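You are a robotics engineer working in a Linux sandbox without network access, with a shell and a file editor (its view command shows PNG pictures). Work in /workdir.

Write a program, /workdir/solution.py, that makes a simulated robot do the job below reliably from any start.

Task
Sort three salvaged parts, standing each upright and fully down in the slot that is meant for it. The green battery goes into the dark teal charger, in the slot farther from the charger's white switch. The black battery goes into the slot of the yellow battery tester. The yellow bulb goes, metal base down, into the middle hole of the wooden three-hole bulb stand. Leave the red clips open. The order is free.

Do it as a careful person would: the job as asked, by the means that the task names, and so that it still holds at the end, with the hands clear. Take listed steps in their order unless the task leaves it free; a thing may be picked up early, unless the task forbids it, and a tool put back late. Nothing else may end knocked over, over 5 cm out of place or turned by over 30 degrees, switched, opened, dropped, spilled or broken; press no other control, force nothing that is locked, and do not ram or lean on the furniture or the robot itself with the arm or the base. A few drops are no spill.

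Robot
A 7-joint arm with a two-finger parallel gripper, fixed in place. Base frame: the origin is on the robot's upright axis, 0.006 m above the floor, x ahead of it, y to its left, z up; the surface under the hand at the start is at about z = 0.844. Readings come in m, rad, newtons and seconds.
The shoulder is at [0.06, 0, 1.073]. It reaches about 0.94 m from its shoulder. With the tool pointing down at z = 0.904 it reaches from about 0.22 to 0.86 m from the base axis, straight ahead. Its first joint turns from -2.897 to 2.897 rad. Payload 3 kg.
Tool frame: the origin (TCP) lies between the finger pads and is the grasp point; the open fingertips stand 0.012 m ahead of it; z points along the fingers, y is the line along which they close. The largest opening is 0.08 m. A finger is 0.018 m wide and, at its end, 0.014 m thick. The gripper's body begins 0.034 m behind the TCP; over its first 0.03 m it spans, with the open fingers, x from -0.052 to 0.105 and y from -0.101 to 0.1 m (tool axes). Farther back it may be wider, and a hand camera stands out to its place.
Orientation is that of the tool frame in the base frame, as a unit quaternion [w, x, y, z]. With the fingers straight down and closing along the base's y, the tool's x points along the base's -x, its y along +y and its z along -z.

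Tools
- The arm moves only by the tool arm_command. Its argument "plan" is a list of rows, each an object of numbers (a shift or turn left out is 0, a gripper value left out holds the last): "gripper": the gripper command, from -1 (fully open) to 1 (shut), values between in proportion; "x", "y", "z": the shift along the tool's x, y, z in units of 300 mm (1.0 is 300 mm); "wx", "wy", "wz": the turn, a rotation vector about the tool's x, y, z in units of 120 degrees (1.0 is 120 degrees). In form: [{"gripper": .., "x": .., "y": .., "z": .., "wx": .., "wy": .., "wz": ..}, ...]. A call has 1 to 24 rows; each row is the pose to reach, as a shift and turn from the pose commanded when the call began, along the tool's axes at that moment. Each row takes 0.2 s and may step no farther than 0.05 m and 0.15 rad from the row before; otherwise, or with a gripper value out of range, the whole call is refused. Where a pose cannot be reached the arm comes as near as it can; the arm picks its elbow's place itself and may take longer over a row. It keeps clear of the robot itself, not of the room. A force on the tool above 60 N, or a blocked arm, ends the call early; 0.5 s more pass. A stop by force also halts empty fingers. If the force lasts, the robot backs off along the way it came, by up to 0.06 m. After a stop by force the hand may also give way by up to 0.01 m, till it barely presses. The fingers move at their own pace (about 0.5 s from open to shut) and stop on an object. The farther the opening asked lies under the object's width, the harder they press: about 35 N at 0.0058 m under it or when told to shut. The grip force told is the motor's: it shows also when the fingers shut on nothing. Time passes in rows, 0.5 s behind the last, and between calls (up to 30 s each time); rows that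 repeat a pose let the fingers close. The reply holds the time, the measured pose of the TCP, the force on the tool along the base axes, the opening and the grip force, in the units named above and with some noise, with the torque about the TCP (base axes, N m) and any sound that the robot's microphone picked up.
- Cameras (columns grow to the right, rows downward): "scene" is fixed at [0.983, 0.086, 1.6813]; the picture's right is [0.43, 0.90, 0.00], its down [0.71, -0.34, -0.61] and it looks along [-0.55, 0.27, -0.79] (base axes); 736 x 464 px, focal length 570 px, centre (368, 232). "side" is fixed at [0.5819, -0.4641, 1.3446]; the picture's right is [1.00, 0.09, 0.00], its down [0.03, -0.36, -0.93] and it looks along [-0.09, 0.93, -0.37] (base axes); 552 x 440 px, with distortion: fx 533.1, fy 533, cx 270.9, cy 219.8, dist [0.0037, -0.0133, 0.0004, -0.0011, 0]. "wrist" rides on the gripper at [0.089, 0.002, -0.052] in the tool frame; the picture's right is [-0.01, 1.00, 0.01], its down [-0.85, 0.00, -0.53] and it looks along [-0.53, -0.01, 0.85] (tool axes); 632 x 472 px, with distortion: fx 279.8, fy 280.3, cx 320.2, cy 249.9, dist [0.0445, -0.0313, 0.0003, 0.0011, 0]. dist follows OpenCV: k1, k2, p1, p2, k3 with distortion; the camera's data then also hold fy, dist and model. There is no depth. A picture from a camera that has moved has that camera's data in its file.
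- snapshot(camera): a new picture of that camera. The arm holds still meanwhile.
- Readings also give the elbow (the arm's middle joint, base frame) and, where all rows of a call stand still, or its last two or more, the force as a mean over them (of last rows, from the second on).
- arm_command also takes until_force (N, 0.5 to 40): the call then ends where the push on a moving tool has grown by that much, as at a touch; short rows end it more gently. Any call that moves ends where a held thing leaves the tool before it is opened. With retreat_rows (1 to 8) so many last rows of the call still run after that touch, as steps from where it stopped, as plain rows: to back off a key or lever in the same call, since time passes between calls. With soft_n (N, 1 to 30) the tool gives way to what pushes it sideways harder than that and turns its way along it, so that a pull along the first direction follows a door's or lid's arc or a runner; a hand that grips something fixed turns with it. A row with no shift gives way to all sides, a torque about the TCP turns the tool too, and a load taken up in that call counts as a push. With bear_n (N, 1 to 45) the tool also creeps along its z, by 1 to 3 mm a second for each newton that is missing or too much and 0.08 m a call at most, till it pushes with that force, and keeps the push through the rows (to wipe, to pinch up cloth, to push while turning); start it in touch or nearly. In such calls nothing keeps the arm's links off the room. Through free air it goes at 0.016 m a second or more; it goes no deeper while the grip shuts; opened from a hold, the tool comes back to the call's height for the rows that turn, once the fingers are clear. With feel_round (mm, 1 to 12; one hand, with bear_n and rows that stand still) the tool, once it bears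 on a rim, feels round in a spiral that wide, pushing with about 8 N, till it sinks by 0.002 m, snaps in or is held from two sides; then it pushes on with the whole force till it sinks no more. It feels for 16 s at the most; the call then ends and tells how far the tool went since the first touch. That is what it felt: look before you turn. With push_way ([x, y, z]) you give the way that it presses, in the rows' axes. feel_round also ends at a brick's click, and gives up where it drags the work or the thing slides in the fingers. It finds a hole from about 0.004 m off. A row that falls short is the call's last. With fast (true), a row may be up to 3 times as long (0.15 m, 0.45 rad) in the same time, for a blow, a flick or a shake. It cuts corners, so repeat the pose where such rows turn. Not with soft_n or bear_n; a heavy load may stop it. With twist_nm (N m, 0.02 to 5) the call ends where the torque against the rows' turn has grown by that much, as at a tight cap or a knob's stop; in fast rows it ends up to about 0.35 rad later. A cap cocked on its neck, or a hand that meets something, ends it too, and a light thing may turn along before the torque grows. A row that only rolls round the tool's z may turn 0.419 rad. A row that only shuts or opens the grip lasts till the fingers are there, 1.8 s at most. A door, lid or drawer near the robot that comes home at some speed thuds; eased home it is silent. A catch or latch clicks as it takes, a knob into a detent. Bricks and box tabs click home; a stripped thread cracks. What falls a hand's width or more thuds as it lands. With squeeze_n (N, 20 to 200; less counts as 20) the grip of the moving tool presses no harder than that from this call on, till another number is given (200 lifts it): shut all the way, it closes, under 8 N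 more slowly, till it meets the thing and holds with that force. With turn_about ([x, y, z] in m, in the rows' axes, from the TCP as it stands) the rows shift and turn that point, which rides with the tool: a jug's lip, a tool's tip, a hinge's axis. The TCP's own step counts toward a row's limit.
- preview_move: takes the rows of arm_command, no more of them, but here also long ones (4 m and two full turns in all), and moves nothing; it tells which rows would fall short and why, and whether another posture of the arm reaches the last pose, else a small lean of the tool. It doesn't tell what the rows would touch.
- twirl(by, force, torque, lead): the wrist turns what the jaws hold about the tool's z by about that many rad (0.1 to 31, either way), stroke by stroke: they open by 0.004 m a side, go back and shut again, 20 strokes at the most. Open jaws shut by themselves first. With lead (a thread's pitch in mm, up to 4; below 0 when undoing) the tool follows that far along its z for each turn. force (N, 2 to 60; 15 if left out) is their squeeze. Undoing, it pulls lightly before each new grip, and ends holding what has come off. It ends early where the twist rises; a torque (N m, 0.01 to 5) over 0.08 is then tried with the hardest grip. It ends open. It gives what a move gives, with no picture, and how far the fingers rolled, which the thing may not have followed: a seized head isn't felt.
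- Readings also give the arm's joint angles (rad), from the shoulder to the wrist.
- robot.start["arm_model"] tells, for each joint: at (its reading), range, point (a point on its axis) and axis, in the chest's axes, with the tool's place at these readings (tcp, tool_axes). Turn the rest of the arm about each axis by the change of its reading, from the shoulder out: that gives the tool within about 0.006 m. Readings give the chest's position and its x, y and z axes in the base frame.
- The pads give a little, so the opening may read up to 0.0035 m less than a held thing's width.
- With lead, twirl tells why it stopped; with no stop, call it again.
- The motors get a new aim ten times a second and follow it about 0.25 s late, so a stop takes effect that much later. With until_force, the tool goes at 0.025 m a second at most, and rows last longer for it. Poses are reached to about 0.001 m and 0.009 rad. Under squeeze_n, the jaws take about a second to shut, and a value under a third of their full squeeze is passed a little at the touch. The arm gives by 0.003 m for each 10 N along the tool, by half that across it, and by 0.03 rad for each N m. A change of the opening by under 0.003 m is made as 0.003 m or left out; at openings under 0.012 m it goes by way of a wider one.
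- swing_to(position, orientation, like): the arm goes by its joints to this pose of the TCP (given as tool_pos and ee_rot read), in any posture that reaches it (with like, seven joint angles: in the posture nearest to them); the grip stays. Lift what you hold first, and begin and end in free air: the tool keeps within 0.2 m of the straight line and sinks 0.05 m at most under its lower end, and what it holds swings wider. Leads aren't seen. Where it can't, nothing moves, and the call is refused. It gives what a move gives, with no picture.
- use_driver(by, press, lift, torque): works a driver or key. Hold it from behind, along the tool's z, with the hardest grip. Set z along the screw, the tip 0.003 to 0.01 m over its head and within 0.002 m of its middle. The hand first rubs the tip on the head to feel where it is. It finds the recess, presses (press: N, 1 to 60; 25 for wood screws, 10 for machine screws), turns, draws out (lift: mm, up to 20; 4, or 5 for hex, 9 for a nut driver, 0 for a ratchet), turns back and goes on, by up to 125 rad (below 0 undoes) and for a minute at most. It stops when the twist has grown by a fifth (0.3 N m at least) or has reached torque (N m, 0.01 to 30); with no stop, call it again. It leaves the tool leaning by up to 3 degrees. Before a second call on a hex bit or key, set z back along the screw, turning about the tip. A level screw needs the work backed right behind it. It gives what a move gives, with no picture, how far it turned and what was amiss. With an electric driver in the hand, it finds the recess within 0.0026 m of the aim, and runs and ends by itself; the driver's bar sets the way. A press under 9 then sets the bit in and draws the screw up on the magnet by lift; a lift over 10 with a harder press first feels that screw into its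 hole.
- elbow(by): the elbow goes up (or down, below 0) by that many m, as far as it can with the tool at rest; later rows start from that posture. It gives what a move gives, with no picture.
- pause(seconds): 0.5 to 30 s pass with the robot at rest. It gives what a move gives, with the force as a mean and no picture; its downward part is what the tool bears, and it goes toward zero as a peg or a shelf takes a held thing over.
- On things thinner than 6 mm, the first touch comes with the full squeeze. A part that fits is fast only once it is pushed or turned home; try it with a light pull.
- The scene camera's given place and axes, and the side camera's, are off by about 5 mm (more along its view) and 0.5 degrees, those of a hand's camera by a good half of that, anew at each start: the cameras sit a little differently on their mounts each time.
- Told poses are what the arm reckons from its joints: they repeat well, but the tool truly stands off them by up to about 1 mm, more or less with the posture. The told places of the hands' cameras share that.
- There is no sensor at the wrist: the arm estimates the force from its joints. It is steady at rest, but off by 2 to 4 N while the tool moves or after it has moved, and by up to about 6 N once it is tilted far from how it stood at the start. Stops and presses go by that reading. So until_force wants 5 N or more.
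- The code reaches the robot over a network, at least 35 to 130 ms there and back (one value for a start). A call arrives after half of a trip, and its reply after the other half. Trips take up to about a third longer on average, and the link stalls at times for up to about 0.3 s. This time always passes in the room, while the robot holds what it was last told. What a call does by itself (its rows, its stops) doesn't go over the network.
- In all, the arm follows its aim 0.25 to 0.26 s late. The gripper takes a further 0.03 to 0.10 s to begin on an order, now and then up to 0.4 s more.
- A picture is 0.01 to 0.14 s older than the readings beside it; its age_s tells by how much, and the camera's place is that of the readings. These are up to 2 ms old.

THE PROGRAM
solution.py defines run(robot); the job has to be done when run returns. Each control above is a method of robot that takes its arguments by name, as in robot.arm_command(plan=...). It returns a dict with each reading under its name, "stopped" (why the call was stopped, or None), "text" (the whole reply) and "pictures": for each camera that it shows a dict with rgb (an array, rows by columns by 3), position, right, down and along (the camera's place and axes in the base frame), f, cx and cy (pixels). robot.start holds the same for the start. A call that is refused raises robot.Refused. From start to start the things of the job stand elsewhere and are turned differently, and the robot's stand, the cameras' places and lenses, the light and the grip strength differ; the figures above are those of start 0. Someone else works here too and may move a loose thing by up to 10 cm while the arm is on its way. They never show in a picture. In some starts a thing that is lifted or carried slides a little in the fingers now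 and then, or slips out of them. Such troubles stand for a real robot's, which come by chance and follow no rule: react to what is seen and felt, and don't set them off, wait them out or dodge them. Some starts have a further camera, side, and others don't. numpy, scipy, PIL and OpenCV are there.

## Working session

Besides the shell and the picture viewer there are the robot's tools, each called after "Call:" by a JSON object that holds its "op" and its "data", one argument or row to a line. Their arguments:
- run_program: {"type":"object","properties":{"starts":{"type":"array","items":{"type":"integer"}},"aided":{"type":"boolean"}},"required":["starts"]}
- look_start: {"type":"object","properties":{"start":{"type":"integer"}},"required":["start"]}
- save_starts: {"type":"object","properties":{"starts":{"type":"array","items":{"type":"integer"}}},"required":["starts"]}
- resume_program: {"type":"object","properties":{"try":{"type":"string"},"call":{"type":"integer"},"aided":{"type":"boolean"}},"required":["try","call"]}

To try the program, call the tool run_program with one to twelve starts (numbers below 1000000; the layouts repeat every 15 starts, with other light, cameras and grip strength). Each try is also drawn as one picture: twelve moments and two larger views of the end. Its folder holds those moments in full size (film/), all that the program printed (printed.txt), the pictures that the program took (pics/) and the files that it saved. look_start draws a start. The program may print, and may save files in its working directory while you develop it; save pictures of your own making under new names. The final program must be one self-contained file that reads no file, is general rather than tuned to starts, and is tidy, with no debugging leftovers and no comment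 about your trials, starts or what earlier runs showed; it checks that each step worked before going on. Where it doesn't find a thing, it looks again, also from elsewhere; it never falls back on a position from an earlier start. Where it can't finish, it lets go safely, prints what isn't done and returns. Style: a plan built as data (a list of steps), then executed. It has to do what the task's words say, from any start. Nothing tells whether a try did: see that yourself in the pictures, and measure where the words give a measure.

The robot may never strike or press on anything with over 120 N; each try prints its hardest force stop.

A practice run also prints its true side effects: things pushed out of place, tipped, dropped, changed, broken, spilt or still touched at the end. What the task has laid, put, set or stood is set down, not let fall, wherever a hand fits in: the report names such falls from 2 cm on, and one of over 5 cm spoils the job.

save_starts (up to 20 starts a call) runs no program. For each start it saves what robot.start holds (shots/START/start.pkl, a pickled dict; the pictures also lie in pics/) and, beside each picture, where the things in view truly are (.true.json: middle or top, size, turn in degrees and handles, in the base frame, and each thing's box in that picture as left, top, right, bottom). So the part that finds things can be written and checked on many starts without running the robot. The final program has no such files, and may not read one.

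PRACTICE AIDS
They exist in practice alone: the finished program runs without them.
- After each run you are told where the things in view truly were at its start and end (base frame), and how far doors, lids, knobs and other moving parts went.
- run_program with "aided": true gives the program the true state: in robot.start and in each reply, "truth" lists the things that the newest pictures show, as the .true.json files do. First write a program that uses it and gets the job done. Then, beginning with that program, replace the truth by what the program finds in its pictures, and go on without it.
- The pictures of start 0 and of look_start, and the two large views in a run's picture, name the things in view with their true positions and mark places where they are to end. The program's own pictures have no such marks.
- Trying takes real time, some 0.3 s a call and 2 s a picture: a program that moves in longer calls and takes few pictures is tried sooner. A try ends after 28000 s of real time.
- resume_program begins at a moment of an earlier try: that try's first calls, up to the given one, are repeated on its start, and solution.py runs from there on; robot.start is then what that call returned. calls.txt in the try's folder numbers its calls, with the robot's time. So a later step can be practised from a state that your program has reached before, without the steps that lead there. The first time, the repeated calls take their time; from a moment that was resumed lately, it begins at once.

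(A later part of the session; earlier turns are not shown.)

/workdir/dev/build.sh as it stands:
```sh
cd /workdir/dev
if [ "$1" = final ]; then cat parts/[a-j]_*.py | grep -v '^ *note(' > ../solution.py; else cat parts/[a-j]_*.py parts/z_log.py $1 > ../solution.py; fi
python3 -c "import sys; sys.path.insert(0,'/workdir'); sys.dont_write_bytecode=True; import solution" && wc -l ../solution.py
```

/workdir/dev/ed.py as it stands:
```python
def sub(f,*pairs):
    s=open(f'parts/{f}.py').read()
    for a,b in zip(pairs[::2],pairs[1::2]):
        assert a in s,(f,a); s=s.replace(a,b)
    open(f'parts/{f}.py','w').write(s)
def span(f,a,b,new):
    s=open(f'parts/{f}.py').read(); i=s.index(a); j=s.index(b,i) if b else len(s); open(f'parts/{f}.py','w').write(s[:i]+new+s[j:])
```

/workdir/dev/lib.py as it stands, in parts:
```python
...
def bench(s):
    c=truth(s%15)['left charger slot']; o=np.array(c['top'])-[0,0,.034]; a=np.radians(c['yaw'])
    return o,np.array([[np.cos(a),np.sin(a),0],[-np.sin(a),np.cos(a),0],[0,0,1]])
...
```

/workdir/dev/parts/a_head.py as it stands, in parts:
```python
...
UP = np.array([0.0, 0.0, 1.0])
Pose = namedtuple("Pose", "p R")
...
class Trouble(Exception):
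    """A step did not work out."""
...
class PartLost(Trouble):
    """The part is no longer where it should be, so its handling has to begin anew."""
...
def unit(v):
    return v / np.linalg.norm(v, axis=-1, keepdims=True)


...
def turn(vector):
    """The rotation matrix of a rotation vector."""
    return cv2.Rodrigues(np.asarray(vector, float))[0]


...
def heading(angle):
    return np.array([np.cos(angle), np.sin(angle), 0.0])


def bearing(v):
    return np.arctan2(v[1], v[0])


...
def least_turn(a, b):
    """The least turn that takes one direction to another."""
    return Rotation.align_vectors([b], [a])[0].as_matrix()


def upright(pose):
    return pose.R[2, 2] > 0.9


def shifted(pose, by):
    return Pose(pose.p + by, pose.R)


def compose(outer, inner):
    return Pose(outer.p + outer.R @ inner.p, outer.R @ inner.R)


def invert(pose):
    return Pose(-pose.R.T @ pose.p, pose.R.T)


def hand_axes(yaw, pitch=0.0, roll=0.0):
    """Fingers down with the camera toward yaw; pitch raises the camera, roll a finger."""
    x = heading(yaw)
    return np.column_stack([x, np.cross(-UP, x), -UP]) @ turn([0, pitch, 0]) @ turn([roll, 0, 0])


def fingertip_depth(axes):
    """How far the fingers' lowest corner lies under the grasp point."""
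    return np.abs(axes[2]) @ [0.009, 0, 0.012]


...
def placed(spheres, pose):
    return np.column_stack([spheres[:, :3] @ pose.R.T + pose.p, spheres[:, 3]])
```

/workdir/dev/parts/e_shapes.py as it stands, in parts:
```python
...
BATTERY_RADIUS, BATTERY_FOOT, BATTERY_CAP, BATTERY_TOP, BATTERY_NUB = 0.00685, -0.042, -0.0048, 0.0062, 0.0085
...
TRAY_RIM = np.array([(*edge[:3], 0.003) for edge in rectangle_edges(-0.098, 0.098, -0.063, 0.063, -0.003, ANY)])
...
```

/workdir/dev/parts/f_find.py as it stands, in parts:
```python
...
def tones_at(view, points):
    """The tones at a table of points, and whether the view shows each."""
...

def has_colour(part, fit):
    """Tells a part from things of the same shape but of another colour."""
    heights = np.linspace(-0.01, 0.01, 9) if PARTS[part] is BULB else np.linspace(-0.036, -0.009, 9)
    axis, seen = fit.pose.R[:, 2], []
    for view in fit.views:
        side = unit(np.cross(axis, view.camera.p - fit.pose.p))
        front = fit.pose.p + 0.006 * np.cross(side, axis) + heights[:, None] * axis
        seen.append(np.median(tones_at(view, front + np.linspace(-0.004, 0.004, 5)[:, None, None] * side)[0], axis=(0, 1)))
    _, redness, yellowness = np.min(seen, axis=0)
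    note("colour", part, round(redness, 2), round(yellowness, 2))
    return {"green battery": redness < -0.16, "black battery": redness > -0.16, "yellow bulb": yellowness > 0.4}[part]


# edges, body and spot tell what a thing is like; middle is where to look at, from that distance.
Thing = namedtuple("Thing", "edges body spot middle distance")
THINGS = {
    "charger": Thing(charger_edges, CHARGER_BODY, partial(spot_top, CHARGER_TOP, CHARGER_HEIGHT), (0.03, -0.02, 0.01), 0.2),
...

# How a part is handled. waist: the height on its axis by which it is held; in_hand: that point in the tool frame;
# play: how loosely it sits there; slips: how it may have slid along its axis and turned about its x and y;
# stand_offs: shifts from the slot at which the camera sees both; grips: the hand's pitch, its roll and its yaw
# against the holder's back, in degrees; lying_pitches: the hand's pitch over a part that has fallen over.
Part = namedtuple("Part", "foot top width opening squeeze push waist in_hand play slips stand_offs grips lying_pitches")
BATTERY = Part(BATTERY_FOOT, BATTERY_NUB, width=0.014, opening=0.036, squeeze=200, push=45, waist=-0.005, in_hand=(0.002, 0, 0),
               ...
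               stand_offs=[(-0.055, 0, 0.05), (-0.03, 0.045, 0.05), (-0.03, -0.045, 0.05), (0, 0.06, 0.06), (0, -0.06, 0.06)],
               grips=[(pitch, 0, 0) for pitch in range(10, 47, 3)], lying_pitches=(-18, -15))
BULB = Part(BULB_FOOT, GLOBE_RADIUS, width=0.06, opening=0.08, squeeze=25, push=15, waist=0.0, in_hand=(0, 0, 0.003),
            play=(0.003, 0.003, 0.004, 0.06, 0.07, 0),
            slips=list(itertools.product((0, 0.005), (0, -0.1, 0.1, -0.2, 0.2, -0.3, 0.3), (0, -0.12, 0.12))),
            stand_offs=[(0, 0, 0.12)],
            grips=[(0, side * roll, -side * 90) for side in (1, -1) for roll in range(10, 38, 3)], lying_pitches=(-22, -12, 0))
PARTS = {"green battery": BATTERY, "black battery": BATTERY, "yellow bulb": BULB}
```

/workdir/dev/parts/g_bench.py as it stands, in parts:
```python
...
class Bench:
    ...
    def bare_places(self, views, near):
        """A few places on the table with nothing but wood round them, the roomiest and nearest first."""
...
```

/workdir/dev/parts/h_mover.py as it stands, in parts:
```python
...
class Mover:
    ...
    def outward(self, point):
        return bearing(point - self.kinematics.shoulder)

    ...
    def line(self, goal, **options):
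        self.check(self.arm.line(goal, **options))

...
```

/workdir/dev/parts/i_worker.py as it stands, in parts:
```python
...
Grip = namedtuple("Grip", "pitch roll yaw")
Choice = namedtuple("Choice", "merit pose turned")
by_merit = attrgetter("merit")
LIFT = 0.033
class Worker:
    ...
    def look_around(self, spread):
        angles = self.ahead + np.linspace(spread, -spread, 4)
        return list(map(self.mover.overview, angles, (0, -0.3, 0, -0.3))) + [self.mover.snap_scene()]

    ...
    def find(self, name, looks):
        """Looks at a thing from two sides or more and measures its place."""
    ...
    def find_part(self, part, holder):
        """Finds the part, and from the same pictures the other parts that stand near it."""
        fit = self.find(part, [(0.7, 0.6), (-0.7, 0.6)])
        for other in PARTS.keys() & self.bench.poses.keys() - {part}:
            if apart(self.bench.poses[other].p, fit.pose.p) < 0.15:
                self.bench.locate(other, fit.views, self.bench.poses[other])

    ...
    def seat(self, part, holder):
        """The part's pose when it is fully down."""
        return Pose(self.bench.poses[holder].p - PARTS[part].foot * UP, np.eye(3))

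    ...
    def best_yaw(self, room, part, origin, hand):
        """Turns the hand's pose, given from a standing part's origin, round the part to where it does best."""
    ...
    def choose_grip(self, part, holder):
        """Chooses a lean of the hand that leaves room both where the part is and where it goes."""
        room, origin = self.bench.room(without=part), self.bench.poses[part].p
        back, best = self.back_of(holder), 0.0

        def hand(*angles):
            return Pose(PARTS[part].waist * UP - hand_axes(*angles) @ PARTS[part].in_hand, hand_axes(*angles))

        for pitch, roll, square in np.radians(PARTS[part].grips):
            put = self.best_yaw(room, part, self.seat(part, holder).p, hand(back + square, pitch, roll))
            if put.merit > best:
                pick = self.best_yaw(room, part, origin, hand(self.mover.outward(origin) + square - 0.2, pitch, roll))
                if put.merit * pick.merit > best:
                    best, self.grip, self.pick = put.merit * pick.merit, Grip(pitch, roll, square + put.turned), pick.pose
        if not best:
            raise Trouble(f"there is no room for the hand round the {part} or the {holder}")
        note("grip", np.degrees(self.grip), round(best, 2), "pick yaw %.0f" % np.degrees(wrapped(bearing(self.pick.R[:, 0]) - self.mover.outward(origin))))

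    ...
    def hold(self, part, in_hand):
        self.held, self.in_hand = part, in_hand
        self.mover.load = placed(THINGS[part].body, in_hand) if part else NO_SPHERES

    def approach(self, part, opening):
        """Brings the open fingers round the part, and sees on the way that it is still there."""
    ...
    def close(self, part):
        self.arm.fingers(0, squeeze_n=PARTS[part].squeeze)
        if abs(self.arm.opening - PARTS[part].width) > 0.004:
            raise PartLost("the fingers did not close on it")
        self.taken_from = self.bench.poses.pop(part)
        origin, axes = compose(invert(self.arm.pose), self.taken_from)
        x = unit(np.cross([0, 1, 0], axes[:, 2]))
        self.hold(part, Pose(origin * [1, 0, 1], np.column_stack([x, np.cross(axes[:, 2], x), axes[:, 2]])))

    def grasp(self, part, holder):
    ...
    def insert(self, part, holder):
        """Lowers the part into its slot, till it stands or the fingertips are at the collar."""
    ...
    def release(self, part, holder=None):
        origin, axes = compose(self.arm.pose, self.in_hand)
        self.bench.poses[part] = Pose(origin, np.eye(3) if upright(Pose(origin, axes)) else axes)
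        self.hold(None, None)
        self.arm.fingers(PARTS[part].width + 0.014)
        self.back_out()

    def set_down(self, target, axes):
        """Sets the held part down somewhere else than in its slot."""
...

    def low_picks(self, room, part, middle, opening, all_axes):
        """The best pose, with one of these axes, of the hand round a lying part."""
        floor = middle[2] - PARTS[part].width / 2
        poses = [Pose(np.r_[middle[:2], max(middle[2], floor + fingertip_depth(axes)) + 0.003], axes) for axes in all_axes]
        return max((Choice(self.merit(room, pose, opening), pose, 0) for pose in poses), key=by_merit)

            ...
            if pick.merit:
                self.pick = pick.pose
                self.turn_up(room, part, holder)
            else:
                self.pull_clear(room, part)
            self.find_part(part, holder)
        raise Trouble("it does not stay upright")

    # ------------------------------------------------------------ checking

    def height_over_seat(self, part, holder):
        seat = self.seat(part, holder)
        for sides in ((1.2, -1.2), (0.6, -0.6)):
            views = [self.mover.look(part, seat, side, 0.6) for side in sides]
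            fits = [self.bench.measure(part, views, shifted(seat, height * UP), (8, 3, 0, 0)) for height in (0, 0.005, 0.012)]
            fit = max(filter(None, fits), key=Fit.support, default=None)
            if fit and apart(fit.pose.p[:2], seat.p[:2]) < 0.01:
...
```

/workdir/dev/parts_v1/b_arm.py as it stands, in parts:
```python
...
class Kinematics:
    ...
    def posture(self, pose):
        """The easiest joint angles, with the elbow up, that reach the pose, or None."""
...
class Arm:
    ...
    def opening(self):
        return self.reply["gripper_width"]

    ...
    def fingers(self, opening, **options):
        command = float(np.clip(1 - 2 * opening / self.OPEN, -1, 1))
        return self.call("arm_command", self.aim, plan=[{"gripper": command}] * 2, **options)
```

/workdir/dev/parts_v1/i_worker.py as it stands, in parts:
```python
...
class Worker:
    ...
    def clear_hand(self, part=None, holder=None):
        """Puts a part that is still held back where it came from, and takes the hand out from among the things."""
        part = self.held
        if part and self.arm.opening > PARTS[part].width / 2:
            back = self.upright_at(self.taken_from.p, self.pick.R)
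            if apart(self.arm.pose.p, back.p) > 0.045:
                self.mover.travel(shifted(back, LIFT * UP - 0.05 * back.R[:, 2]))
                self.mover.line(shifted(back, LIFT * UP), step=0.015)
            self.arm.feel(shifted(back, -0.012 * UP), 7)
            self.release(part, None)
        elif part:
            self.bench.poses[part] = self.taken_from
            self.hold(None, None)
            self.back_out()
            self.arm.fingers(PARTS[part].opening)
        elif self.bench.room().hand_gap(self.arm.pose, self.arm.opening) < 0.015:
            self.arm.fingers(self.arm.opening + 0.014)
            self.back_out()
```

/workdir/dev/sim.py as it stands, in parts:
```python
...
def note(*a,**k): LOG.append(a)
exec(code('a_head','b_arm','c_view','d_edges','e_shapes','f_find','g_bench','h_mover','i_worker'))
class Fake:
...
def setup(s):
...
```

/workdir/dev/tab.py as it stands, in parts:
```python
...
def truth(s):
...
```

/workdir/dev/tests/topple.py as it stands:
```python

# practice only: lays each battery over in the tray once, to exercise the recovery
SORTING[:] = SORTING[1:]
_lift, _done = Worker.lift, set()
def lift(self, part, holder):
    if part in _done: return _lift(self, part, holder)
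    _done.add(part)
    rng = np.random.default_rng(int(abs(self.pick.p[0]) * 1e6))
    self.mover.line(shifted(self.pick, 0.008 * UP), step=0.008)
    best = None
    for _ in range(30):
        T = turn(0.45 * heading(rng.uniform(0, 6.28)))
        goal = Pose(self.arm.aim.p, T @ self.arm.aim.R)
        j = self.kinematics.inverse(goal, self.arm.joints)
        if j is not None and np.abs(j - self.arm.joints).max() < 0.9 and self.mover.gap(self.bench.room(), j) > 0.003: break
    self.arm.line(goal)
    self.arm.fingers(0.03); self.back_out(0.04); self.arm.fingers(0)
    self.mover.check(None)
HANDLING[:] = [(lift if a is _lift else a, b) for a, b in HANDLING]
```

View /workdir/runs/015_start55/film.png

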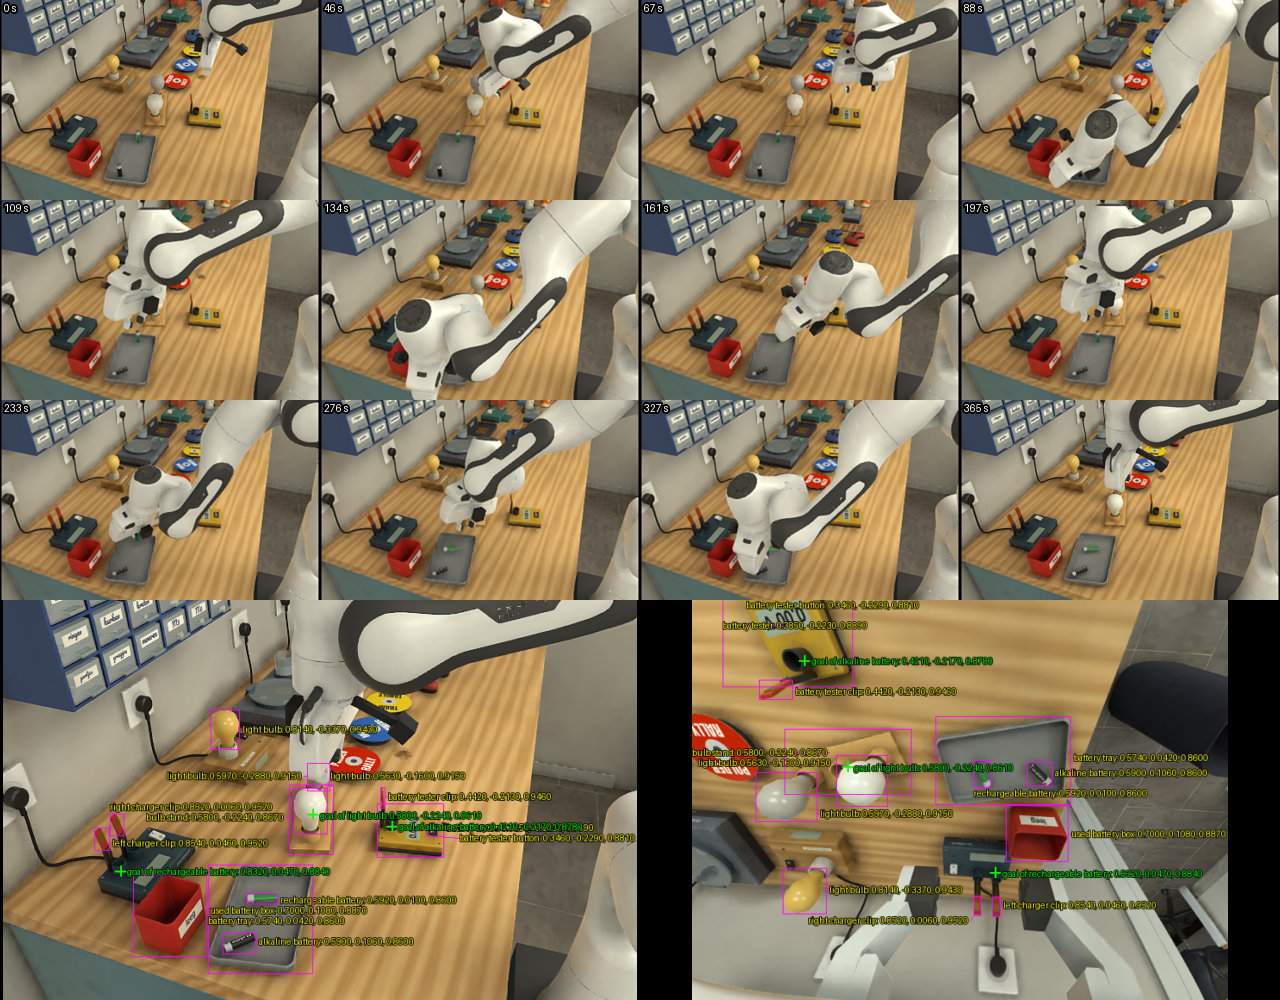

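```bash
cd /workdir/dev; cat > /tmp/e.py <<'E'
import sys; sys.path.insert(0,'.')
from ed import *
span('i_worker','    def low_picks(','    # ------------------------------------------------------------ checking','''    def low_pose(self, part, lying, grip):
        """The hand's pose, with its fingertips just over the floor, for a grip round a lying part."""
        axis = lying.R[:, 2]
        axes = hand_axes(bearing(axis) + grip.yaw + grip.skew, grip.pitch)
        raised = max(fingertip_depth(axes) - PARTS[part].width / 2, 0) + 0.003
        return Pose(lying.p + grip.along * axis + grip.aside * np.cross(UP, axis) - raised / np.cos(grip.pitch) * axes[:, 2], axes)

    def best_low_grip(self, room, part, lying, grips):
        poses = [self.low_pose(part, lying, grip) for grip in grips]
        return max((Choice(self.merit(room, pose, grip.opening) * np.cos(grip.skew) ** 3 * np.cos(grip.pitch), pose, grip)
                    for pose, grip in zip(poses, grips)), key=by_merit)

    def lay_in_the_open(self, room, part, places):
        """Takes a lying part by whatever grip has room, and lays it where it can be turned upright."""
        lying = self.bench.poses[part]
        merit, pick, grip = self.best_low_grip(room, part, lying, PARTS[part].fetching)
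        if not merit:
            raise Trouble("it lies where the fingers cannot get round it")
        best = Choice(0.0, None, None)
        for place, turned in itertools.product(places[:4], np.radians(np.arange(0, 360, 15))):
            target = Pose(place + PARTS[part].width / 2 * UP, turn(UP * turned) @ lying.R)
            put = self.low_pose(part, target, grip._replace(skew=0))
            merit = self.merit(room, put, grip.opening)
            if merit > best.merit:
                merit *= self.best_low_grip(room, part, target, PARTS[part].turning).merit
                best = max(best, Choice(merit, put, target), key=by_merit)
        if not best.merit:
            raise Trouble("there is no room to lay it down")
        note("lay open", grip, round(best.merit, 2), best.how.p)
        self.pick = pick
        self.approach(part, grip.opening)
        self.close(part)
        self.mover.line(shifted(pick, LIFT * UP), step=0.008)
        self.mover.line(shifted(self.arm.aim, -0.05 * pick.R[:, 2]), step=0.015)
        self.set_down(best.how, best.pose.R)

    def turn_up(self, room, part, places):
        """Takes a lying part from above and stands it, from the side, on the bare table or the bulb in its lamp."""
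        lying = self.bench.poses[part]
        if PARTS[part] is BULB:
            origins = [self.stood_at[part]] if part in self.stood_at else []
        else:
            origins = [place - BATTERY_FOOT * UP for place in places]
        tip_up = turn(UP * (self.mover.outward(lying.p) - bearing(lying.R[:, 2]))) @ least_turn(lying.R[:, 2], UP)
        hand = compose(Pose(-tip_up @ lying.p, tip_up), self.pick)
        puts = [self.best_yaw(room, part, origin, hand)._replace(how=origin) for origin in origins]
        if not any(map(by_merit, puts)):
            raise Trouble("there is no room to stand it up")
        _, put, origin = max(puts, key=by_merit)
        note("turn up", origin, [round(put.merit, 2) for put in puts], self.kinematics.posture(put))
        self.approach(part, PARTS[part].turning[0].opening)
        self.close(part)
        self.lift(part)
        self.set_down(Pose(origin, np.eye(3)), put.R)

    def stand_up(self, part, holder):
        """Sees to it that the part stands upright, so that it can be taken from above."""
        for _ in range(3):
            lying = self.bench.poses[part]
            if upright(lying):
                return
            tray = self.find("tray", [(0.9, 0.3), (-0.9, 0.3)])
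            room = self.bench.room(without=part, more=placed(TRAY_RIM, tray.pose))
            places = self.bench.bare_places(self.look_around(0.35), lying.p)
            merit, self.pick, _ = self.best_low_grip(room, part, lying, PARTS[part].turning)
            (self.turn_up if merit > 0.2 else self.lay_in_the_open)(room, part, places)
            self.find_part(part, holder)
        raise Trouble("it does not stay upright")

''')
sub('i_worker','"merit pose turned"','"merit pose how"','square + put.turned','square + put.how',
'def lift(self, part, holder):','def lift(self, part, holder=None):',
'''        if abs(self.arm.opening - PARTS[part].width) > 0.004:
            raise PartLost("the fingers did not close on it")
        self.taken_from = self.bench.poses.pop(part)
        origin, axes = compose(invert(self.arm.pose), self.taken_from)
        x = unit(np.cross([0, 1, 0], axes[:, 2]))
        self.hold(part, Pose(origin * [1, 0, 1], np.column_stack([x, np.cross(axes[:, 2], x), axes[:, 2]])))
''','''        origin, axes = compose(invert(self.arm.pose), self.bench.poses[part])
        by_ends = abs(axes[1, 2]) > 0.9
        if abs(self.arm.opening - (PARTS[part].top - PARTS[part].foot if by_ends else PARTS[part].width)) > 0.004:
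            raise PartLost("the fingers did not close on it")
        if not by_ends:
            axis = unit(axes[:, 2] * [1, PARTS[part] is BULB, 1])
            x = unit(np.cross([0, 1, 0], axis))
            origin, axes = origin * [1, 0, 1], np.column_stack([x, np.cross(axis, x), axis])
        self.taken_from = self.bench.poses.pop(part)
        self.hold(part, Pose(origin, axes))
''',
'self.arm.fingers(PARTS[part].width + 0.014)','self.arm.fingers(self.arm.opening + 0.014)')
sub('f_find','''# against the holder's back, in degrees; lying_pitches: the hand's pitch over a part that has fallen over.
''','''# against the holder's back, in degrees; fetching and turning: grips by which it is moved and stood up when it lies.
''','grips lying_pitches")','grips fetching turning")',
', lying_pitches=(-18, -15))',''',
               fetching=[LowGrip(along, 0, yaw, skew, pitch, 0.023 + 0.026 * abs(skew))
                         for along, yaw, skew, pitch in itertools.product(
                             (-0.017, -0.002, -0.033), (0, np.pi), (0, -0.3, 0.3, -0.6, 0.6), (0, 0.25, 0.5))]
               + [LowGrip(-0.017, aside, yaw, 0, pitch, 0.059)
                  for aside, yaw, pitch in itertools.product((0, -0.005, 0.005), (-np.pi / 2, np.pi / 2), (0, 0.25, 0.5))],
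               turning=[LowGrip(-0.001, 0, 0, 0, pitch, 0.024) for pitch in (-0.31, -0.26)])''',
', lying_pitches=(-22, -12, 0))',''',
            fetching=[LowGrip(0, 0, yaw, 0, pitch, 0.076)
                      for yaw, pitch in itertools.product((0, -0.6, 0.6, np.pi, -2.5, 2.5), (0, 0.3, 0.6))],
            turning=[LowGrip(0, 0, 0, 0, -0.4, 0.076)])''',
'''# How a part is handled.''','''# A grip round a lying part: where along and beside its axis, the hand's yaw against that axis, how far the closing
# fingers have to turn the part, the hand's pitch, and its opening.
LowGrip = namedtuple("LowGrip", "along aside yaw skew pitch opening")
# How a part is handled.''')
span('f_find','def has_colour(','\n\n# edges, body','''def tones_along(fit, low, high):
    """For each view, the tone of a part between two heights on its axis."""
    axis, seen = fit.pose.R[:, 2], []
    for view in fit.views:
        side = unit(np.cross(axis, view.camera.p - fit.pose.p))
        front = fit.pose.p + 0.006 * np.cross(side, axis) + np.linspace(low, high, 9)[:, None] * axis
        seen.append(np.median(tones_at(view, front + np.linspace(-0.004, 0.004, 5)[:, None, None] * side)[0], axis=(0, 1)))
    return np.array(seen)


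def has_colour(part, fit):
    """Tells a part from things of the same shape but of another colour, and a lying battery's cap from its foot."""
    if PARTS[part] is BULB:
        return tones_along(fit, -0.01, 0.01)[:, 2].min() > 0.4
    green = tones_along(fit, -0.036, -0.009)[:, 1].min() < -0.16
    lighter, redder, _ = np.mean(tones_along(fit, -0.003, 0.004) - tones_along(fit, -0.04, -0.033), axis=0)
    note("colour", part, tones_along(fit, -0.036, -0.009).min(0), round(lighter, 2), round(redder, 2))
    return green == (part == "green battery") and (upright(fit.pose) or (redder if green else lighter) > 0)
''')
E
python3 - < /tmp/e.py; sh build.sh tests/topple.py; cat sim.py | head -60; cat data.py | head -40
```

```text
1679 ../solution.py
"""kinematics-only dry run of the planners on the true layouts"""
from data import *
from lib import start,truth
import time
LOG=[]
def note(*a,**k): LOG.append(a)
exec(code('a_head','b_arm','c_view','d_edges','e_shapes','f_find','g_bench','h_mover','i_worker'))
class Fake:
    class Refused(Exception): pass
    def __init__(s,S): s.start=S; s.K=Kinematics(S); s.q=np.array(S['joint angles']); s.w=.08; s.P=s.K.forward(s.q)[0]; s.width=0; s.n=0
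    def rep(s):
        x,y,z,w=Rotation.from_matrix(s.P.R).as_quat(); return {'tool_pos':s.P.p,'ee_rot':[w,x,y,z],'joint angles':s.q,'gripper_width':s.w,'wrist_force':[0,0,0],'stopped':None}
    def swing_to(s,position,orientation,like): s.n+=1; s.q=np.array(like); s.P=s.K.forward(s.q)[0]; return s.rep()
    def snapshot(s,camera): return s.start
    def arm_command(s,plan,**k):
        r=plan[-1]
        if 'gripper' in r: s.w=max((1-r['gripper'])*.04,s.width)
        else:
            s.P=compose(s.P,Pose(.3*np.array([r[k] for k in 'xyz']),turn(np.radians(120)*np.array([r['w'+k] for k in 'xyz'])))); q=s.K.inverse(s.P,s.q)
            if q is None: print(' NOIK',end=''); q=s.q
            s.q=q
        return s.rep()
def setup(s):
    S=start(s); T={**truth(s%15+15),**truth(s%15),**truth(s)}; R=Fake(S); W=Worker(R); B=W.bench
    fr=lambda n:Pose(np.array(T[n]['top']),turn(UP*np.radians(T[n]['yaw'])))
    B.poses={'charger':fr('left charger slot'),'tester':fr('battery tester slot'),'bulb stand':fr('middle bulb stand hole')}
    B.table=B.poses['charger'].p[2]-.034; B.wall=placed(WALL_BODY,B.poses['charger'])
    B.poses['red box']=compose(B.poses['charger'],Pose(np.array([-.056,-.135,.026]),np.eye(3)))
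    for n,t in(('green battery','rechargeable battery'),('black battery','alkaline battery')): B.poses[n]=Pose(T[t]['centre']+.017*UP,np.eye(3))
    B.poses['yellow bulb']=Pose(max([t['centre'] for n,t in truth(s).items() if n.startswith('light')],key=lambda c:c[2])+.023*UP,np.eye(3))
    W.still_there=lambda *a:True; W.measure_in_hand=lambda *a:None
    W.find=lambda n,looks:[W.mover.look(n,B.poses[n],*l) for l in looks]
    return R,W,B
if __name__=='__main__':
  for s in map(int,sys.argv[1:]):
    R,W,B=setup(s); t=time.time(); LOG.clear(); print(s,end=' ')
    W.look_around(.35); W.find("tester", [(-0.9, 0.5, np.pi), (1.2, 0.5, -np.pi / 2), (0.0, 0.1, -0.3)])
    for p,h in [("green battery", "charger"), ("black battery", "tester"), ("yellow bulb", "bulb stand")]:
        R.width=PARTS[p].width
        try:
            for f in(W.find_holder,W.find_part,W.choose_grip,W.grasp,W.lift,W.carry): f(p,h)
            put=W.put_pose(p,h); rm=B.room(); K=R.K
            print('|',np.degrees(W.grip).round().astype(int),'gap %.0f %.0f link %.0f strain %.2f %.2f'%(rm.hand_gap(W.pick,PARTS[p].opening)*1e3,rm.hand_gap(put,PARTS[p].opening)*1e3,min(99,1e3*rm.links_gap(K,K.posture(shifted(W.pick,.033*UP)))),K.strain(K.posture(put)),K.strain(R.q)),end=' ')
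            f=W.insert; W.mover.line(put); W.release(p,h)
            for sd in(1.2,-1.2): W.mover.look(p,B.poses[p],sd,.6)
        except Trouble as e: print('TROUBLE',f.__name__,e,end=' '); W.hold(None,None)
    print('| swings',R.n,'look %.1f'%max(a[3] for a in LOG if a[0]=='look'),'%.0fs'%(time.time()-t),flush=True)
import pickle, cv2, numpy as np, sys
from mont import mont
np.set_printoptions(precision=2,suppress=True,linewidth=200)
def code(*names):
    return '\n'.join(open('/workdir/dev/parts/%s.py'%n).read() for n in names)
def load(run):
    """yields (call, camera, picture, last readings, truth)"""
    L=pickle.load(open(f'/workdir/runs/{run}/log.pkl','rb')); out=[]; last=None
    for i,(n,kw,r) in enumerate(L):
        if 'tool_pos' in r: last=r
        for c,p in r.get('pictures',{}).items():
            p=dict(p); p['rgb']=cv2.imdecode(p['rgb'],1); out.append((i,c,p,last,r.get('truth')))
    return out
def toolpose(r):
    from scipy.spatial.transform import Rotation
    w,x,y,z=r['ee_rot']; return np.array(r['tool_pos']),Rotation.from_quat([x,y,z,w]).as_matrix()
def overlay(f,k,size=440,n=None):
    v,pts,nrm,found,trust=f.sights[k]; P=f.pose_in(v); u=v.project(pts@P.R.T+P.p)
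    c=((u.max(0)+u.min(0))/2).round(); n=n or int((np.ptp(u,axis=0).max()+30)//2*2); s=size/n
    im=cv2.resize(cv2.getRectSubPix(v.rgb,(n,n),tuple(c-.5))[...,::-1],(size,size),interpolation=cv2.INTER_CUBIC)
    miss=(u*nrm).sum(1)-found
    for a,m,t in zip(u,miss,trust):
        cv2.circle(im,tuple((((a-c+n/2+.5)*s-.5)*16).astype(int)),22,(0,255,0) if abs(m)<1 and t>.1 else (0,0,255),-1,cv2.LINE_AA,4)
    return im
```

```bash
cd /workdir/dev; cat > mc.py <<'E'
from sim import *
from collections import Counter
rng=np.random.default_rng(int(sys.argv[1])); C=Counter()
for s in map(int,sys.argv[2:]):
    for k in range(4):
        R,W,B=setup(s); T={**truth(s%15+15),**truth(s%15),**truth(s)}
        tray=Pose(np.array(T['battery tray']['centre'])+.01*UP,turn(UP*np.radians(T['battery tray']['yaw'])))
        p=('black battery','green battery')[k%2]
        B.poses['yellow bulb']=W.seat('yellow bulb','bulb stand')
        if k%2: B.poses['black battery']=W.seat('black battery','tester')
        a=rng.uniform(0,6.28); ax=heading(a); m=(B.poses[p].p-tray.p)@tray.R+rng.normal(0,.03,3)
        lim=np.array([.096,.061])-np.abs(ax[:2])*.025-np.abs(ax[1::-1])*.007
        if k>=2:
            if abs(m[1])>lim[1]: ax=heading(np.pi*rng.integers(2))
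            elif abs(m[0])>lim[0]: ax=heading(np.pi*(.5+rng.integers(2)))
            lim=np.array([.096,.061])-np.abs(ax[:2])*.025-np.abs(ax[1::-1])*.007
        m=np.r_[np.clip(m[:2],-lim,lim),-.01]
        L=compose(tray,Pose(m+.017*ax,least_turn(UP,ax))); B.poses[p]=L
        room=B.room(without=p,more=placed(TRAY_RIM,tray)); t=time.time()
        c1=W.best_low_grip(room,p,L,PARTS[p].turning); c2=W.best_low_grip(room,p,L,PARTS[p].fetching)
        print(s,p[:5],(m*1e3).round(),round(np.degrees(bearing(ax))),'%.2f %.2f'%(c1.merit,c2.merit),np.round(c2.how,3).tolist() if c2.merit else 'NONE','%.1fs'%(time.time()-t),flush=True)
E
(python3 mc.py 1 0 1 2 3 4 5 6 7 > o1 2>&1 & python3 mc.py 2 8 9 10 11 12 13 14 > o2 2>&1; wait); cat o1 o2
```

```text
0 black [ 51.  52. -10.] -176 0.00 0.00 NONE 0.1s
0 green [ 68. -35. -10.] 112 0.27 0.52 [-0.002, 0.0, 3.142, 0.0, 0.5, 0.023] 0.2s
0 black [ 35.  43. -10.] -162 0.00 0.07 [-0.017, 0.005, -1.571, 0.0, 0.25, 0.059] 0.1s
0 green [ 49. -54. -10.] 180 0.00 0.03 [-0.017, 0.0, 3.142, 0.3, 0.5, 0.031] 0.1s
1 black [-17.  16. -10.] 145 0.00 0.60 [-0.017, 0.0, 3.142, 0.0, 0.0, 0.023] 0.5s
1 green [ 84.  25. -10.] 101 0.00 0.00 NONE 0.1s
1 black [  1.  11. -10.] -99 0.47 0.52 [-0.033, 0.0, 0.0, 0.3, 0.0, 0.031] 0.4s
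1 green [ 67.  54. -10.] 0 0.00 0.13 [-0.002, 0.0, 0.0, -0.6, 0.5, 0.039] 0.2s
2 black [ 85.  35. -10.] -81 0.00 0.00 NONE 0.1s
2 green [ -6.  -5. -10.] -170 0.00 0.60 [-0.017, 0.0, 1.571, 0.0, 0.0, 0.059] 0.6s
2 black [ 57.  44. -10.] 180 0.00 0.00 NONE 0.1s
2 green [ 45. -26. -10.] -176 0.45 0.60 [-0.017, 0.0, 0.0, 0.0, 0.0, 0.023] 0.9s
Traceback (most recent call last):
  File "/workdir/dev/mc.py", line 7, in <module>
    tray=Pose(np.array(T['battery tray']['centre'])+.01*UP,turn(UP*np.radians(T['battery tray']['yaw'])))
                       ~^^^^^^^^^^^^^^^^
KeyError: 'battery tray'
8 black [-56. -36. -10.] 94 0.00 0.60 [-0.017, 0.0, 3.142, 0.0, 0.0, 0.023] 0.5s
8 green [ 72. -41. -10.] -144 0.00 0.19 [-0.002, 0.0, 0.0, -0.6, 0.0, 0.039] 0.1s
8 black [-57.  -6. -10.] 99 0.00 0.60 [-0.017, 0.0, 3.142, 0.0, 0.0, 0.023] 0.8s
8 green [ 52. -38. -10.] 156 0.08 0.27 [-0.002, 0.0, 3.142, -0.6, 0.25, 0.039] 0.3s
9 black [ 32.  41. -10.] -12 0.00 0.58 [-0.017, -0.005, 1.571, 0.0, 0.25, 0.059] 0.1s
9 green [-20.   9. -10.] 124 0.00 0.60 [-0.017, 0.0, 3.142, 0.0, 0.0, 0.023] 0.7s
9 black [ 71.  54. -10.] 180 0.00 0.29 [-0.033, 0.0, 3.142, -0.6, 0.25, 0.039] 0.2s
9 green [ -1.   3. -10.] 38 0.00 0.60 [-0.017, 0.0, -1.571, 0.0, 0.0, 0.059] 0.5s
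10 black [-63.  32. -10.] -54 0.58 0.56 [-0.002, 0.0, 0.0, 0.0, 0.0, 0.023] 0.3s
10 green [ 45. -15. -10.] -146 0.58 0.60 [-0.017, 0.0, 0.0, 0.0, 0.0, 0.023] 1.0s
10 black [-89.  -9. -10.] 90 0.00 0.25 [-0.017, -0.005, -1.571, 0.0, 0.0, 0.059] 0.1s
10 green [ 71.  37. -10.] 180 0.00 0.00 NONE 0.1s
11 black [ -6.  -8. -10.] -107 0.00 0.60 [-0.033, 0.0, 0.0, 0.0, 0.0, 0.023] 0.3s
11 green [ 40.  25. -10.] 139 0.00 0.58 [-0.017, 0.0, 0.0, 0.0, 0.25, 0.023] 0.6s
11 black [ 14.   6. -10.] 147 0.18 0.60 [-0.002, 0.0, 3.142, 0.0, 0.0, 0.023] 0.4s
11 green [-45. -50. -10.] 0 0.00 0.60 [-0.017, 0.005, -1.571, 0.0, 0.0, 0.059] 0.2s
12 black [-37. -41. -10.] 36 0.00 0.34 [-0.002, 0.0, 0.0, 0.6, 0.0, 0.039] 0.2s
12 green [-14.  28. -10.] -179 0.00 0.57 [-0.033, 0.0, 0.0, 0.0, 0.25, 0.023] 0.2s
12 black [  6. -54. -10.] 0 0.00 0.39 [-0.017, 0.005, -1.571, 0.0, 0.25, 0.059] 0.1s
12 green [-47.  20. -10.] -160 0.00 0.42 [-0.017, 0.005, -1.571, 0.0, 0.25, 0.059] 0.2s
13 black [ 25. -35. -10.] -78 0.00 0.60 [-0.017, 0.0, 0.0, 0.0, 0.0, 0.023] 0.6s
13 green [-66.  36. -10.] -62 0.52 0.60 [-0.002, 0.0, 0.0, 0.0, 0.0, 0.023] 0.3s
13 black [  8. -18. -10.] 115 0.00 0.60 [-0.017, 0.0, 3.142, 0.0, 0.0, 0.023] 1.5s
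13 green [-71.  36. -10.] -90 0.00 0.00 NONE 0.1s
14 black [-43. -44. -10.] 159 0.00 0.13 [-0.033, 0.0, 3.142, 0.6, 0.25, 0.039] 0.1s
14 green [ 71.  42. -10.] -33 0.00 0.23 [-0.033, 0.0, 3.142, 0.6, 0.0, 0.039] 0.1s
14 black [-32.  54. -10.] 0 0.00 0.36 [-0.017, -0.005, 1.571, 0.0, 0.25, 0.059] 0.1s
14 green [ 89.  -5. -10.] 90 0.00 0.39 [-0.017, 0.005, -1.571, 0.0, 0.5, 0.059] 0.1s
```

Call:
{"op": "run_program", "data": {
  "starts": [55,57,58],
  "aided": true
}}

```text
start 55: the program ran to its end; ended at 433 s after 275 calls; force stops 0; side effects: none; picture: runs/016_start55/film.png
truly, at the start (base frame, m): rechargeable battery middle [0.584, -0.036, 0.879], turned 119.0 degrees; left charger slot top [0.832, 0.047, 0.884], turned -93.0 degrees; alkaline battery middle [0.584, 0.114, 0.879], turned -35.0 degrees; battery tester slot top [0.421, -0.217, 0.878], turned -81.0 degrees; light bulb middle [0.814, -0.337, 0.943], turned -93.0 degrees; middle bulb stand hole top [0.58, -0.224, 0.861], turned -75.0 degrees; battery tester clip middle [0.442, -0.213, 0.946], turned to 100.0 degrees (shut 0.0, open 100.0); battery tester button middle [0.346, -0.229, 0.881], slid to -0.0 (shut 0.0, open 0.003); battery tester middle [0.385, -0.223, 0.889], turned -81.0 degrees; light bulb middle [0.563, -0.16, 0.915], turned -75.0 degrees; light bulb middle [0.597, -0.288, 0.915], turned -75.0 degrees; bulb stand middle [0.58, -0.224, 0.867], turned -75.0 degrees; game disc middle [0.55, -0.425, 0.871], turned -93.0 degrees; disc rest middle [0.55, -0.425, 0.86], turned -93.0 degrees; battery tray middle [0.573, 0.042, 0.86], turned -80.0 degrees; game disc middle [0.543, -0.58, 0.871], turned -43.0 degrees
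truly, at the end (base frame, m): rechargeable battery middle [0.833, 0.047, 0.909], turned -35.0 degrees; left charger slot top [0.832, 0.047, 0.884], turned -93.0 degrees; alkaline battery middle [0.422, -0.216, 0.903], turned -142.0 degrees; battery tester slot top [0.421, -0.217, 0.878], turned -81.0 degrees; light bulb middle [0.814, -0.337, 0.943], turned -93.0 degrees; middle bulb stand hole top [0.58, -0.224, 0.861], turned -75.0 degrees; light bulb middle [0.563, -0.16, 0.915], turned -75.0 degrees; battery tester clip middle [0.442, -0.213, 0.946], turned to 100.0 degrees (shut 0.0, open 100.0); battery tray middle [0.573, 0.038, 0.86], turned -80.0 degrees; used battery box middle [0.7, 0.108, 0.887], turned -93.0 degrees; battery tester middle [0.385, -0.223, 0.889], turned -81.0 degrees; battery tester button middle [0.346, -0.229, 0.881], slid to -0.0 (shut 0.0, open 0.003); bulb stand middle [0.58, -0.224, 0.867], turned -75.0 degrees; light bulb middle [0.597, -0.288, 0.915], turned -75.0 degrees; right charger clip middle [0.852, 0.006, 0.952], turned to 100.0 degrees (shut 0.0, open 100.0); left charger clip middle [0.854, 0.046, 0.952], turned to 100.0 degrees (shut 0.0, open 100.0)
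truly, parts that move: battery tester clip turns from 0 (shut) to 100 (open) degrees: 100 at the start, 100 to 100 on the way, 100 at the end; battery tester button slides from 0 (shut) to 3 (open) mm: -0 at the start, -0 to -0 on the way, -0 at the end; left charger clip turns from 0 (shut) to 100 (open) degrees: 100 at the start, 100 to 100 on the way, 100 at the end; right charger clip turns from 0 (shut) to 100 (open) degrees: 100 at the start, 100 to 100 on the way, 100 at the end; battery charger switch turns from -12 (shut) to 12 (open) degrees: -12 at the start, -12 to -12 on the way, -12 at the end; top left bench drawer slides from 0 (shut) to 560 (open) mm: 0 at the start, 0 to 0 on the way, 0 at the end; blue cabinet drawer in the fifth row and first col slides from 0 (shut) to 95 (open) mm: 0 at the start, 0 to 0 on the way, 0 at the end; blue cabinet drawer in the fifth row and second co slides from 0 (shut) to 95 (open) mm: 0 at the start, 0 to 0 on the way, 0 at the end
Trying again: standing the black battery in the tester, as it slipped out of the fingers.
Trying again: standing the black battery in the tester, as it has been moved.
Trying again: standing the green battery in the charger, as it slipped out of the fingers.

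start 57: the program ran to its end; ended at 283 s after 153 calls; force stops 0; side effects: none; picture: runs/016_start57/film.png
truly, at the start (base frame, m): rechargeable battery middle [0.598, 0.182, 0.884], turned -148.0 degrees; left charger slot top [0.825, 0.158, 0.889], turned -85.0 degrees; alkaline battery middle [0.525, 0.107, 0.884], turned 22.0 degrees; battery tester slot top [0.455, -0.156, 0.883], turned -82.0 degrees; light bulb middle [0.858, -0.225, 0.948], turned -85.0 degrees; middle bulb stand hole top [0.606, -0.149, 0.866], turned -66.0 degrees; battery tray middle [0.575, 0.12, 0.865], turned -85.0 degrees; used battery box middle [0.686, 0.202, 0.889], turned -85.0 degrees; light bulb middle [0.579, -0.089, 0.92], turned -66.0 degrees; spare drawer knob middle [0.901, 0.096, 1.307], turned 119.0 degrees; left charger clip middle [0.847, 0.16, 0.957], turned to 100.0 degrees (shut 0.0, open 100.0); right charger clip middle [0.85, 0.12, 0.957], turned to 100.0 degrees (shut 0.0, open 100.0); cork middle [0.901, 0.096, 1.365], turned 17.0 degrees; spare drawer knob middle [0.908, 0.016, 1.187], turned -20.0 degrees; battery tester clip middle [0.476, -0.153, 0.951], turned to 100.0 degrees (shut 0.0, open 100.0); cork middle [0.908, 0.016, 1.245], turned -122.0 degrees
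truly, at the end (base frame, m): rechargeable battery middle [0.584, 0.184, 0.866], turned 128.0 degrees; left charger slot top [0.825, 0.158, 0.889], turned -85.0 degrees; alkaline battery middle [0.456, -0.155, 0.908], turned 13.0 degrees; battery tester slot top [0.455, -0.156, 0.883], turned -82.0 degrees; light bulb middle [0.858, -0.225, 0.948], turned -85.0 degrees; middle bulb stand hole top [0.606, -0.149, 0.866], turned -66.0 degrees; battery tray middle [0.568, 0.122, 0.865], turned -87.0 degrees; used battery box middle [0.686, 0.202, 0.889], turned -85.0 degrees; light bulb middle [0.579, -0.089, 0.92], turned -66.0 degrees; battery charger middle [0.809, 0.112, 0.897], turned -85.0 degrees; left charger clip middle [0.847, 0.16, 0.957], turned to 100.0 degrees (shut 0.0, open 100.0); battery charger switch middle [0.825, 0.063, 0.895], turned to -12.0 degrees (shut -12.0, open 12.0); right charger clip middle [0.85, 0.12, 0.957], turned to 100.0 degrees (shut 0.0, open 100.0); battery tester clip middle [0.476, -0.153, 0.951], turned to 100.0 degrees (shut 0.0, open 100.0); bulb stand middle [0.606, -0.149, 0.872], turned -66.0 degrees; battery tester middle [0.419, -0.161, 0.894], turned -82.0 degrees
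truly, parts that move: left charger clip turns from 0 (shut) to 100 (open) degrees: 100 at the start, 100 to 100 on the way, 100 at the end; right charger clip turns from 0 (shut) to 100 (open) degrees: 100 at the start, 100 to 100 on the way, 100 at the end; battery tester clip turns from 0 (shut) to 100 (open) degrees: 100 at the start, 100 to 100 on the way, 100 at the end; battery tester button slides from 0 (shut) to 3 (open) mm: -0 at the start, -0 to -0 on the way, -0 at the end; battery charger switch turns from -12 (shut) to 12 (open) degrees: -12 at the start, -12 to -12 on the way, -12 at the end; blue cabinet drawer in the fifth row and first col slides from 0 (shut) to 95 (open) mm: 0 at the start, 0 to 0 on the way, 0 at the end
Trying again: standing the black battery in the tester, as it slipped out of the fingers.
Trying again: standing the green battery in the charger, as it slipped out of the fingers.
Trying again: standing the green battery in the charger, as there is no free way for the arm.
Trying again: standing the green battery in the charger, as there is no free way for the arm.
Trying again: standing the green battery in the charger, as there is no free way for the arm.
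Trying again: standing the green battery in the charger, as there is no free way for the arm.
Not done: standing the green battery in the charger, as there is no free way for the arm.
Trying again: taking the hand away, as there is no free way for the arm.
Trying again: taking the hand away, as there is no free way for the arm.
Trying again: taking the hand away, as there is no free way for the arm.
Trying again: taking the hand away, as there is no free way for the arm.
Trying again: taking the hand away, as there is no free way for the arm.
Not done: taking the hand away, as there is no free way for the arm.

start 58: the program ran to its end; ended at 656 s after 418 calls; force stops 0; side effects: none; picture: runs/016_start58/film.png
truly, at the start (base frame, m): rechargeable battery middle [0.588, 0.22, 0.88], turned -169.0 degrees; left charger slot top [0.812, 0.19, 0.884], turned -84.0 degrees; alkaline battery middle [0.538, 0.107, 0.88], turned 135.0 degrees; battery tester slot top [0.428, -0.143, 0.878], turned -90.0 degrees; light bulb middle [0.851, -0.193, 0.943], turned -84.0 degrees; middle bulb stand hole top [0.588, -0.109, 0.862], turned -66.0 degrees; battery tester clip middle [0.45, -0.143, 0.946], turned to 100.0 degrees (shut 0.0, open 100.0); battery tester button middle [0.352, -0.143, 0.881], slid to -0.0 (shut 0.0, open 0.003); battery tester middle [0.392, -0.143, 0.889], turned -90.0 degrees; light bulb middle [0.561, -0.048, 0.915], turned -66.0 degrees; light bulb middle [0.615, -0.169, 0.915], turned -66.0 degrees; bulb stand middle [0.588, -0.109, 0.867], turned -66.0 degrees; game disc middle [0.602, -0.318, 0.873], turned -84.0 degrees; disc rest middle [0.602, -0.318, 0.861], turned -84.0 degrees; battery tray middle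 [0.554, 0.139, 0.86], turned -78.0 degrees
truly, at the end (base frame, m): rechargeable battery middle [0.813, 0.19, 0.91], turned -110.0 degrees; left charger slot top [0.812, 0.19, 0.884], turned -84.0 degrees; alkaline battery middle [0.428, -0.143, 0.904], turned 177.0 degrees; battery tester slot top [0.428, -0.143, 0.878], turned -90.0 degrees; light bulb middle [0.851, -0.193, 0.943], turned -84.0 degrees; middle bulb stand hole top [0.588, -0.109, 0.862], turned -66.0 degrees; light bulb middle [0.561, -0.048, 0.915], turned -66.0 degrees; battery tray middle [0.555, 0.138, 0.86], turned -78.0 degrees; battery tester clip middle [0.45, -0.143, 0.947], turned to 100.0 degrees (shut 0.0, open 100.0); used battery box middle [0.672, 0.231, 0.884], turned -84.0 degrees; light bulb middle [0.615, -0.169, 0.915], turned -66.0 degrees; bulb stand middle [0.588, -0.109, 0.867], turned -66.0 degrees; battery tester button middle [0.352, -0.143, 0.881], slid to -0.0 (shut 0.0, open 0.003); battery tester middle [0.392, -0.143, 0.889], turned -90.0 degrees; right charger clip middle [0.838, 0.153, 0.953], turned to 100.0 degrees (shut 0.0, open 100.0); left charger clip middle [0.834, 0.192, 0.953], turned to 100.0 degrees (shut 0.0, open 100.0)
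truly, parts that move: battery tester clip turns from 0 (shut) to 100 (open) degrees: 100 at the start, 100 to 100 on the way, 100 at the end; battery tester button slides from 0 (shut) to 3 (open) mm: -0 at the start, -0 to -0 on the way, -0 at the end; left charger clip turns from 0 (shut) to 100 (open) degrees: 100 at the start, 100 to 100 on the way, 100 at the end; right charger clip turns from 0 (shut) to 100 (open) degrees: 100 at the start, 100 to 100 on the way, 100 at the end; battery charger switch turns from -12 (shut) to 12 (open) degrees: -12 at the start, -12 to -12 on the way, -12 at the end; top left bench drawer slides from 0 (shut) to 560 (open) mm: 0 at the start, 0 to 0 on the way, 0 at the end; blue cabinet drawer in the fifth row and first col slides from 0 (shut) to 95 (open) mm: 0 at the start, 0 to 0 on the way, 0 at the end; blue cabinet drawer in the fifth row and second co slides from 0 (shut) to 95 (open) mm: 0 at the start, 0 to 0 on the way, 0 at the end
Trying again: standing the black battery in the tester, as it slipped out of the fingers.
Trying again: standing the black battery in the tester, as it has been moved.
Trying again: standing the black battery in the tester, as a move ended early (the arm was blocked (hand on something outside); the commanded pose is now the measured one).
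Trying again: standing the green battery in the charger, as it slipped out of the fingers.
Trying again: standing the green battery in the charger, as it has been moved.
Trying again: standing the green battery in the charger, as it has been moved.
```

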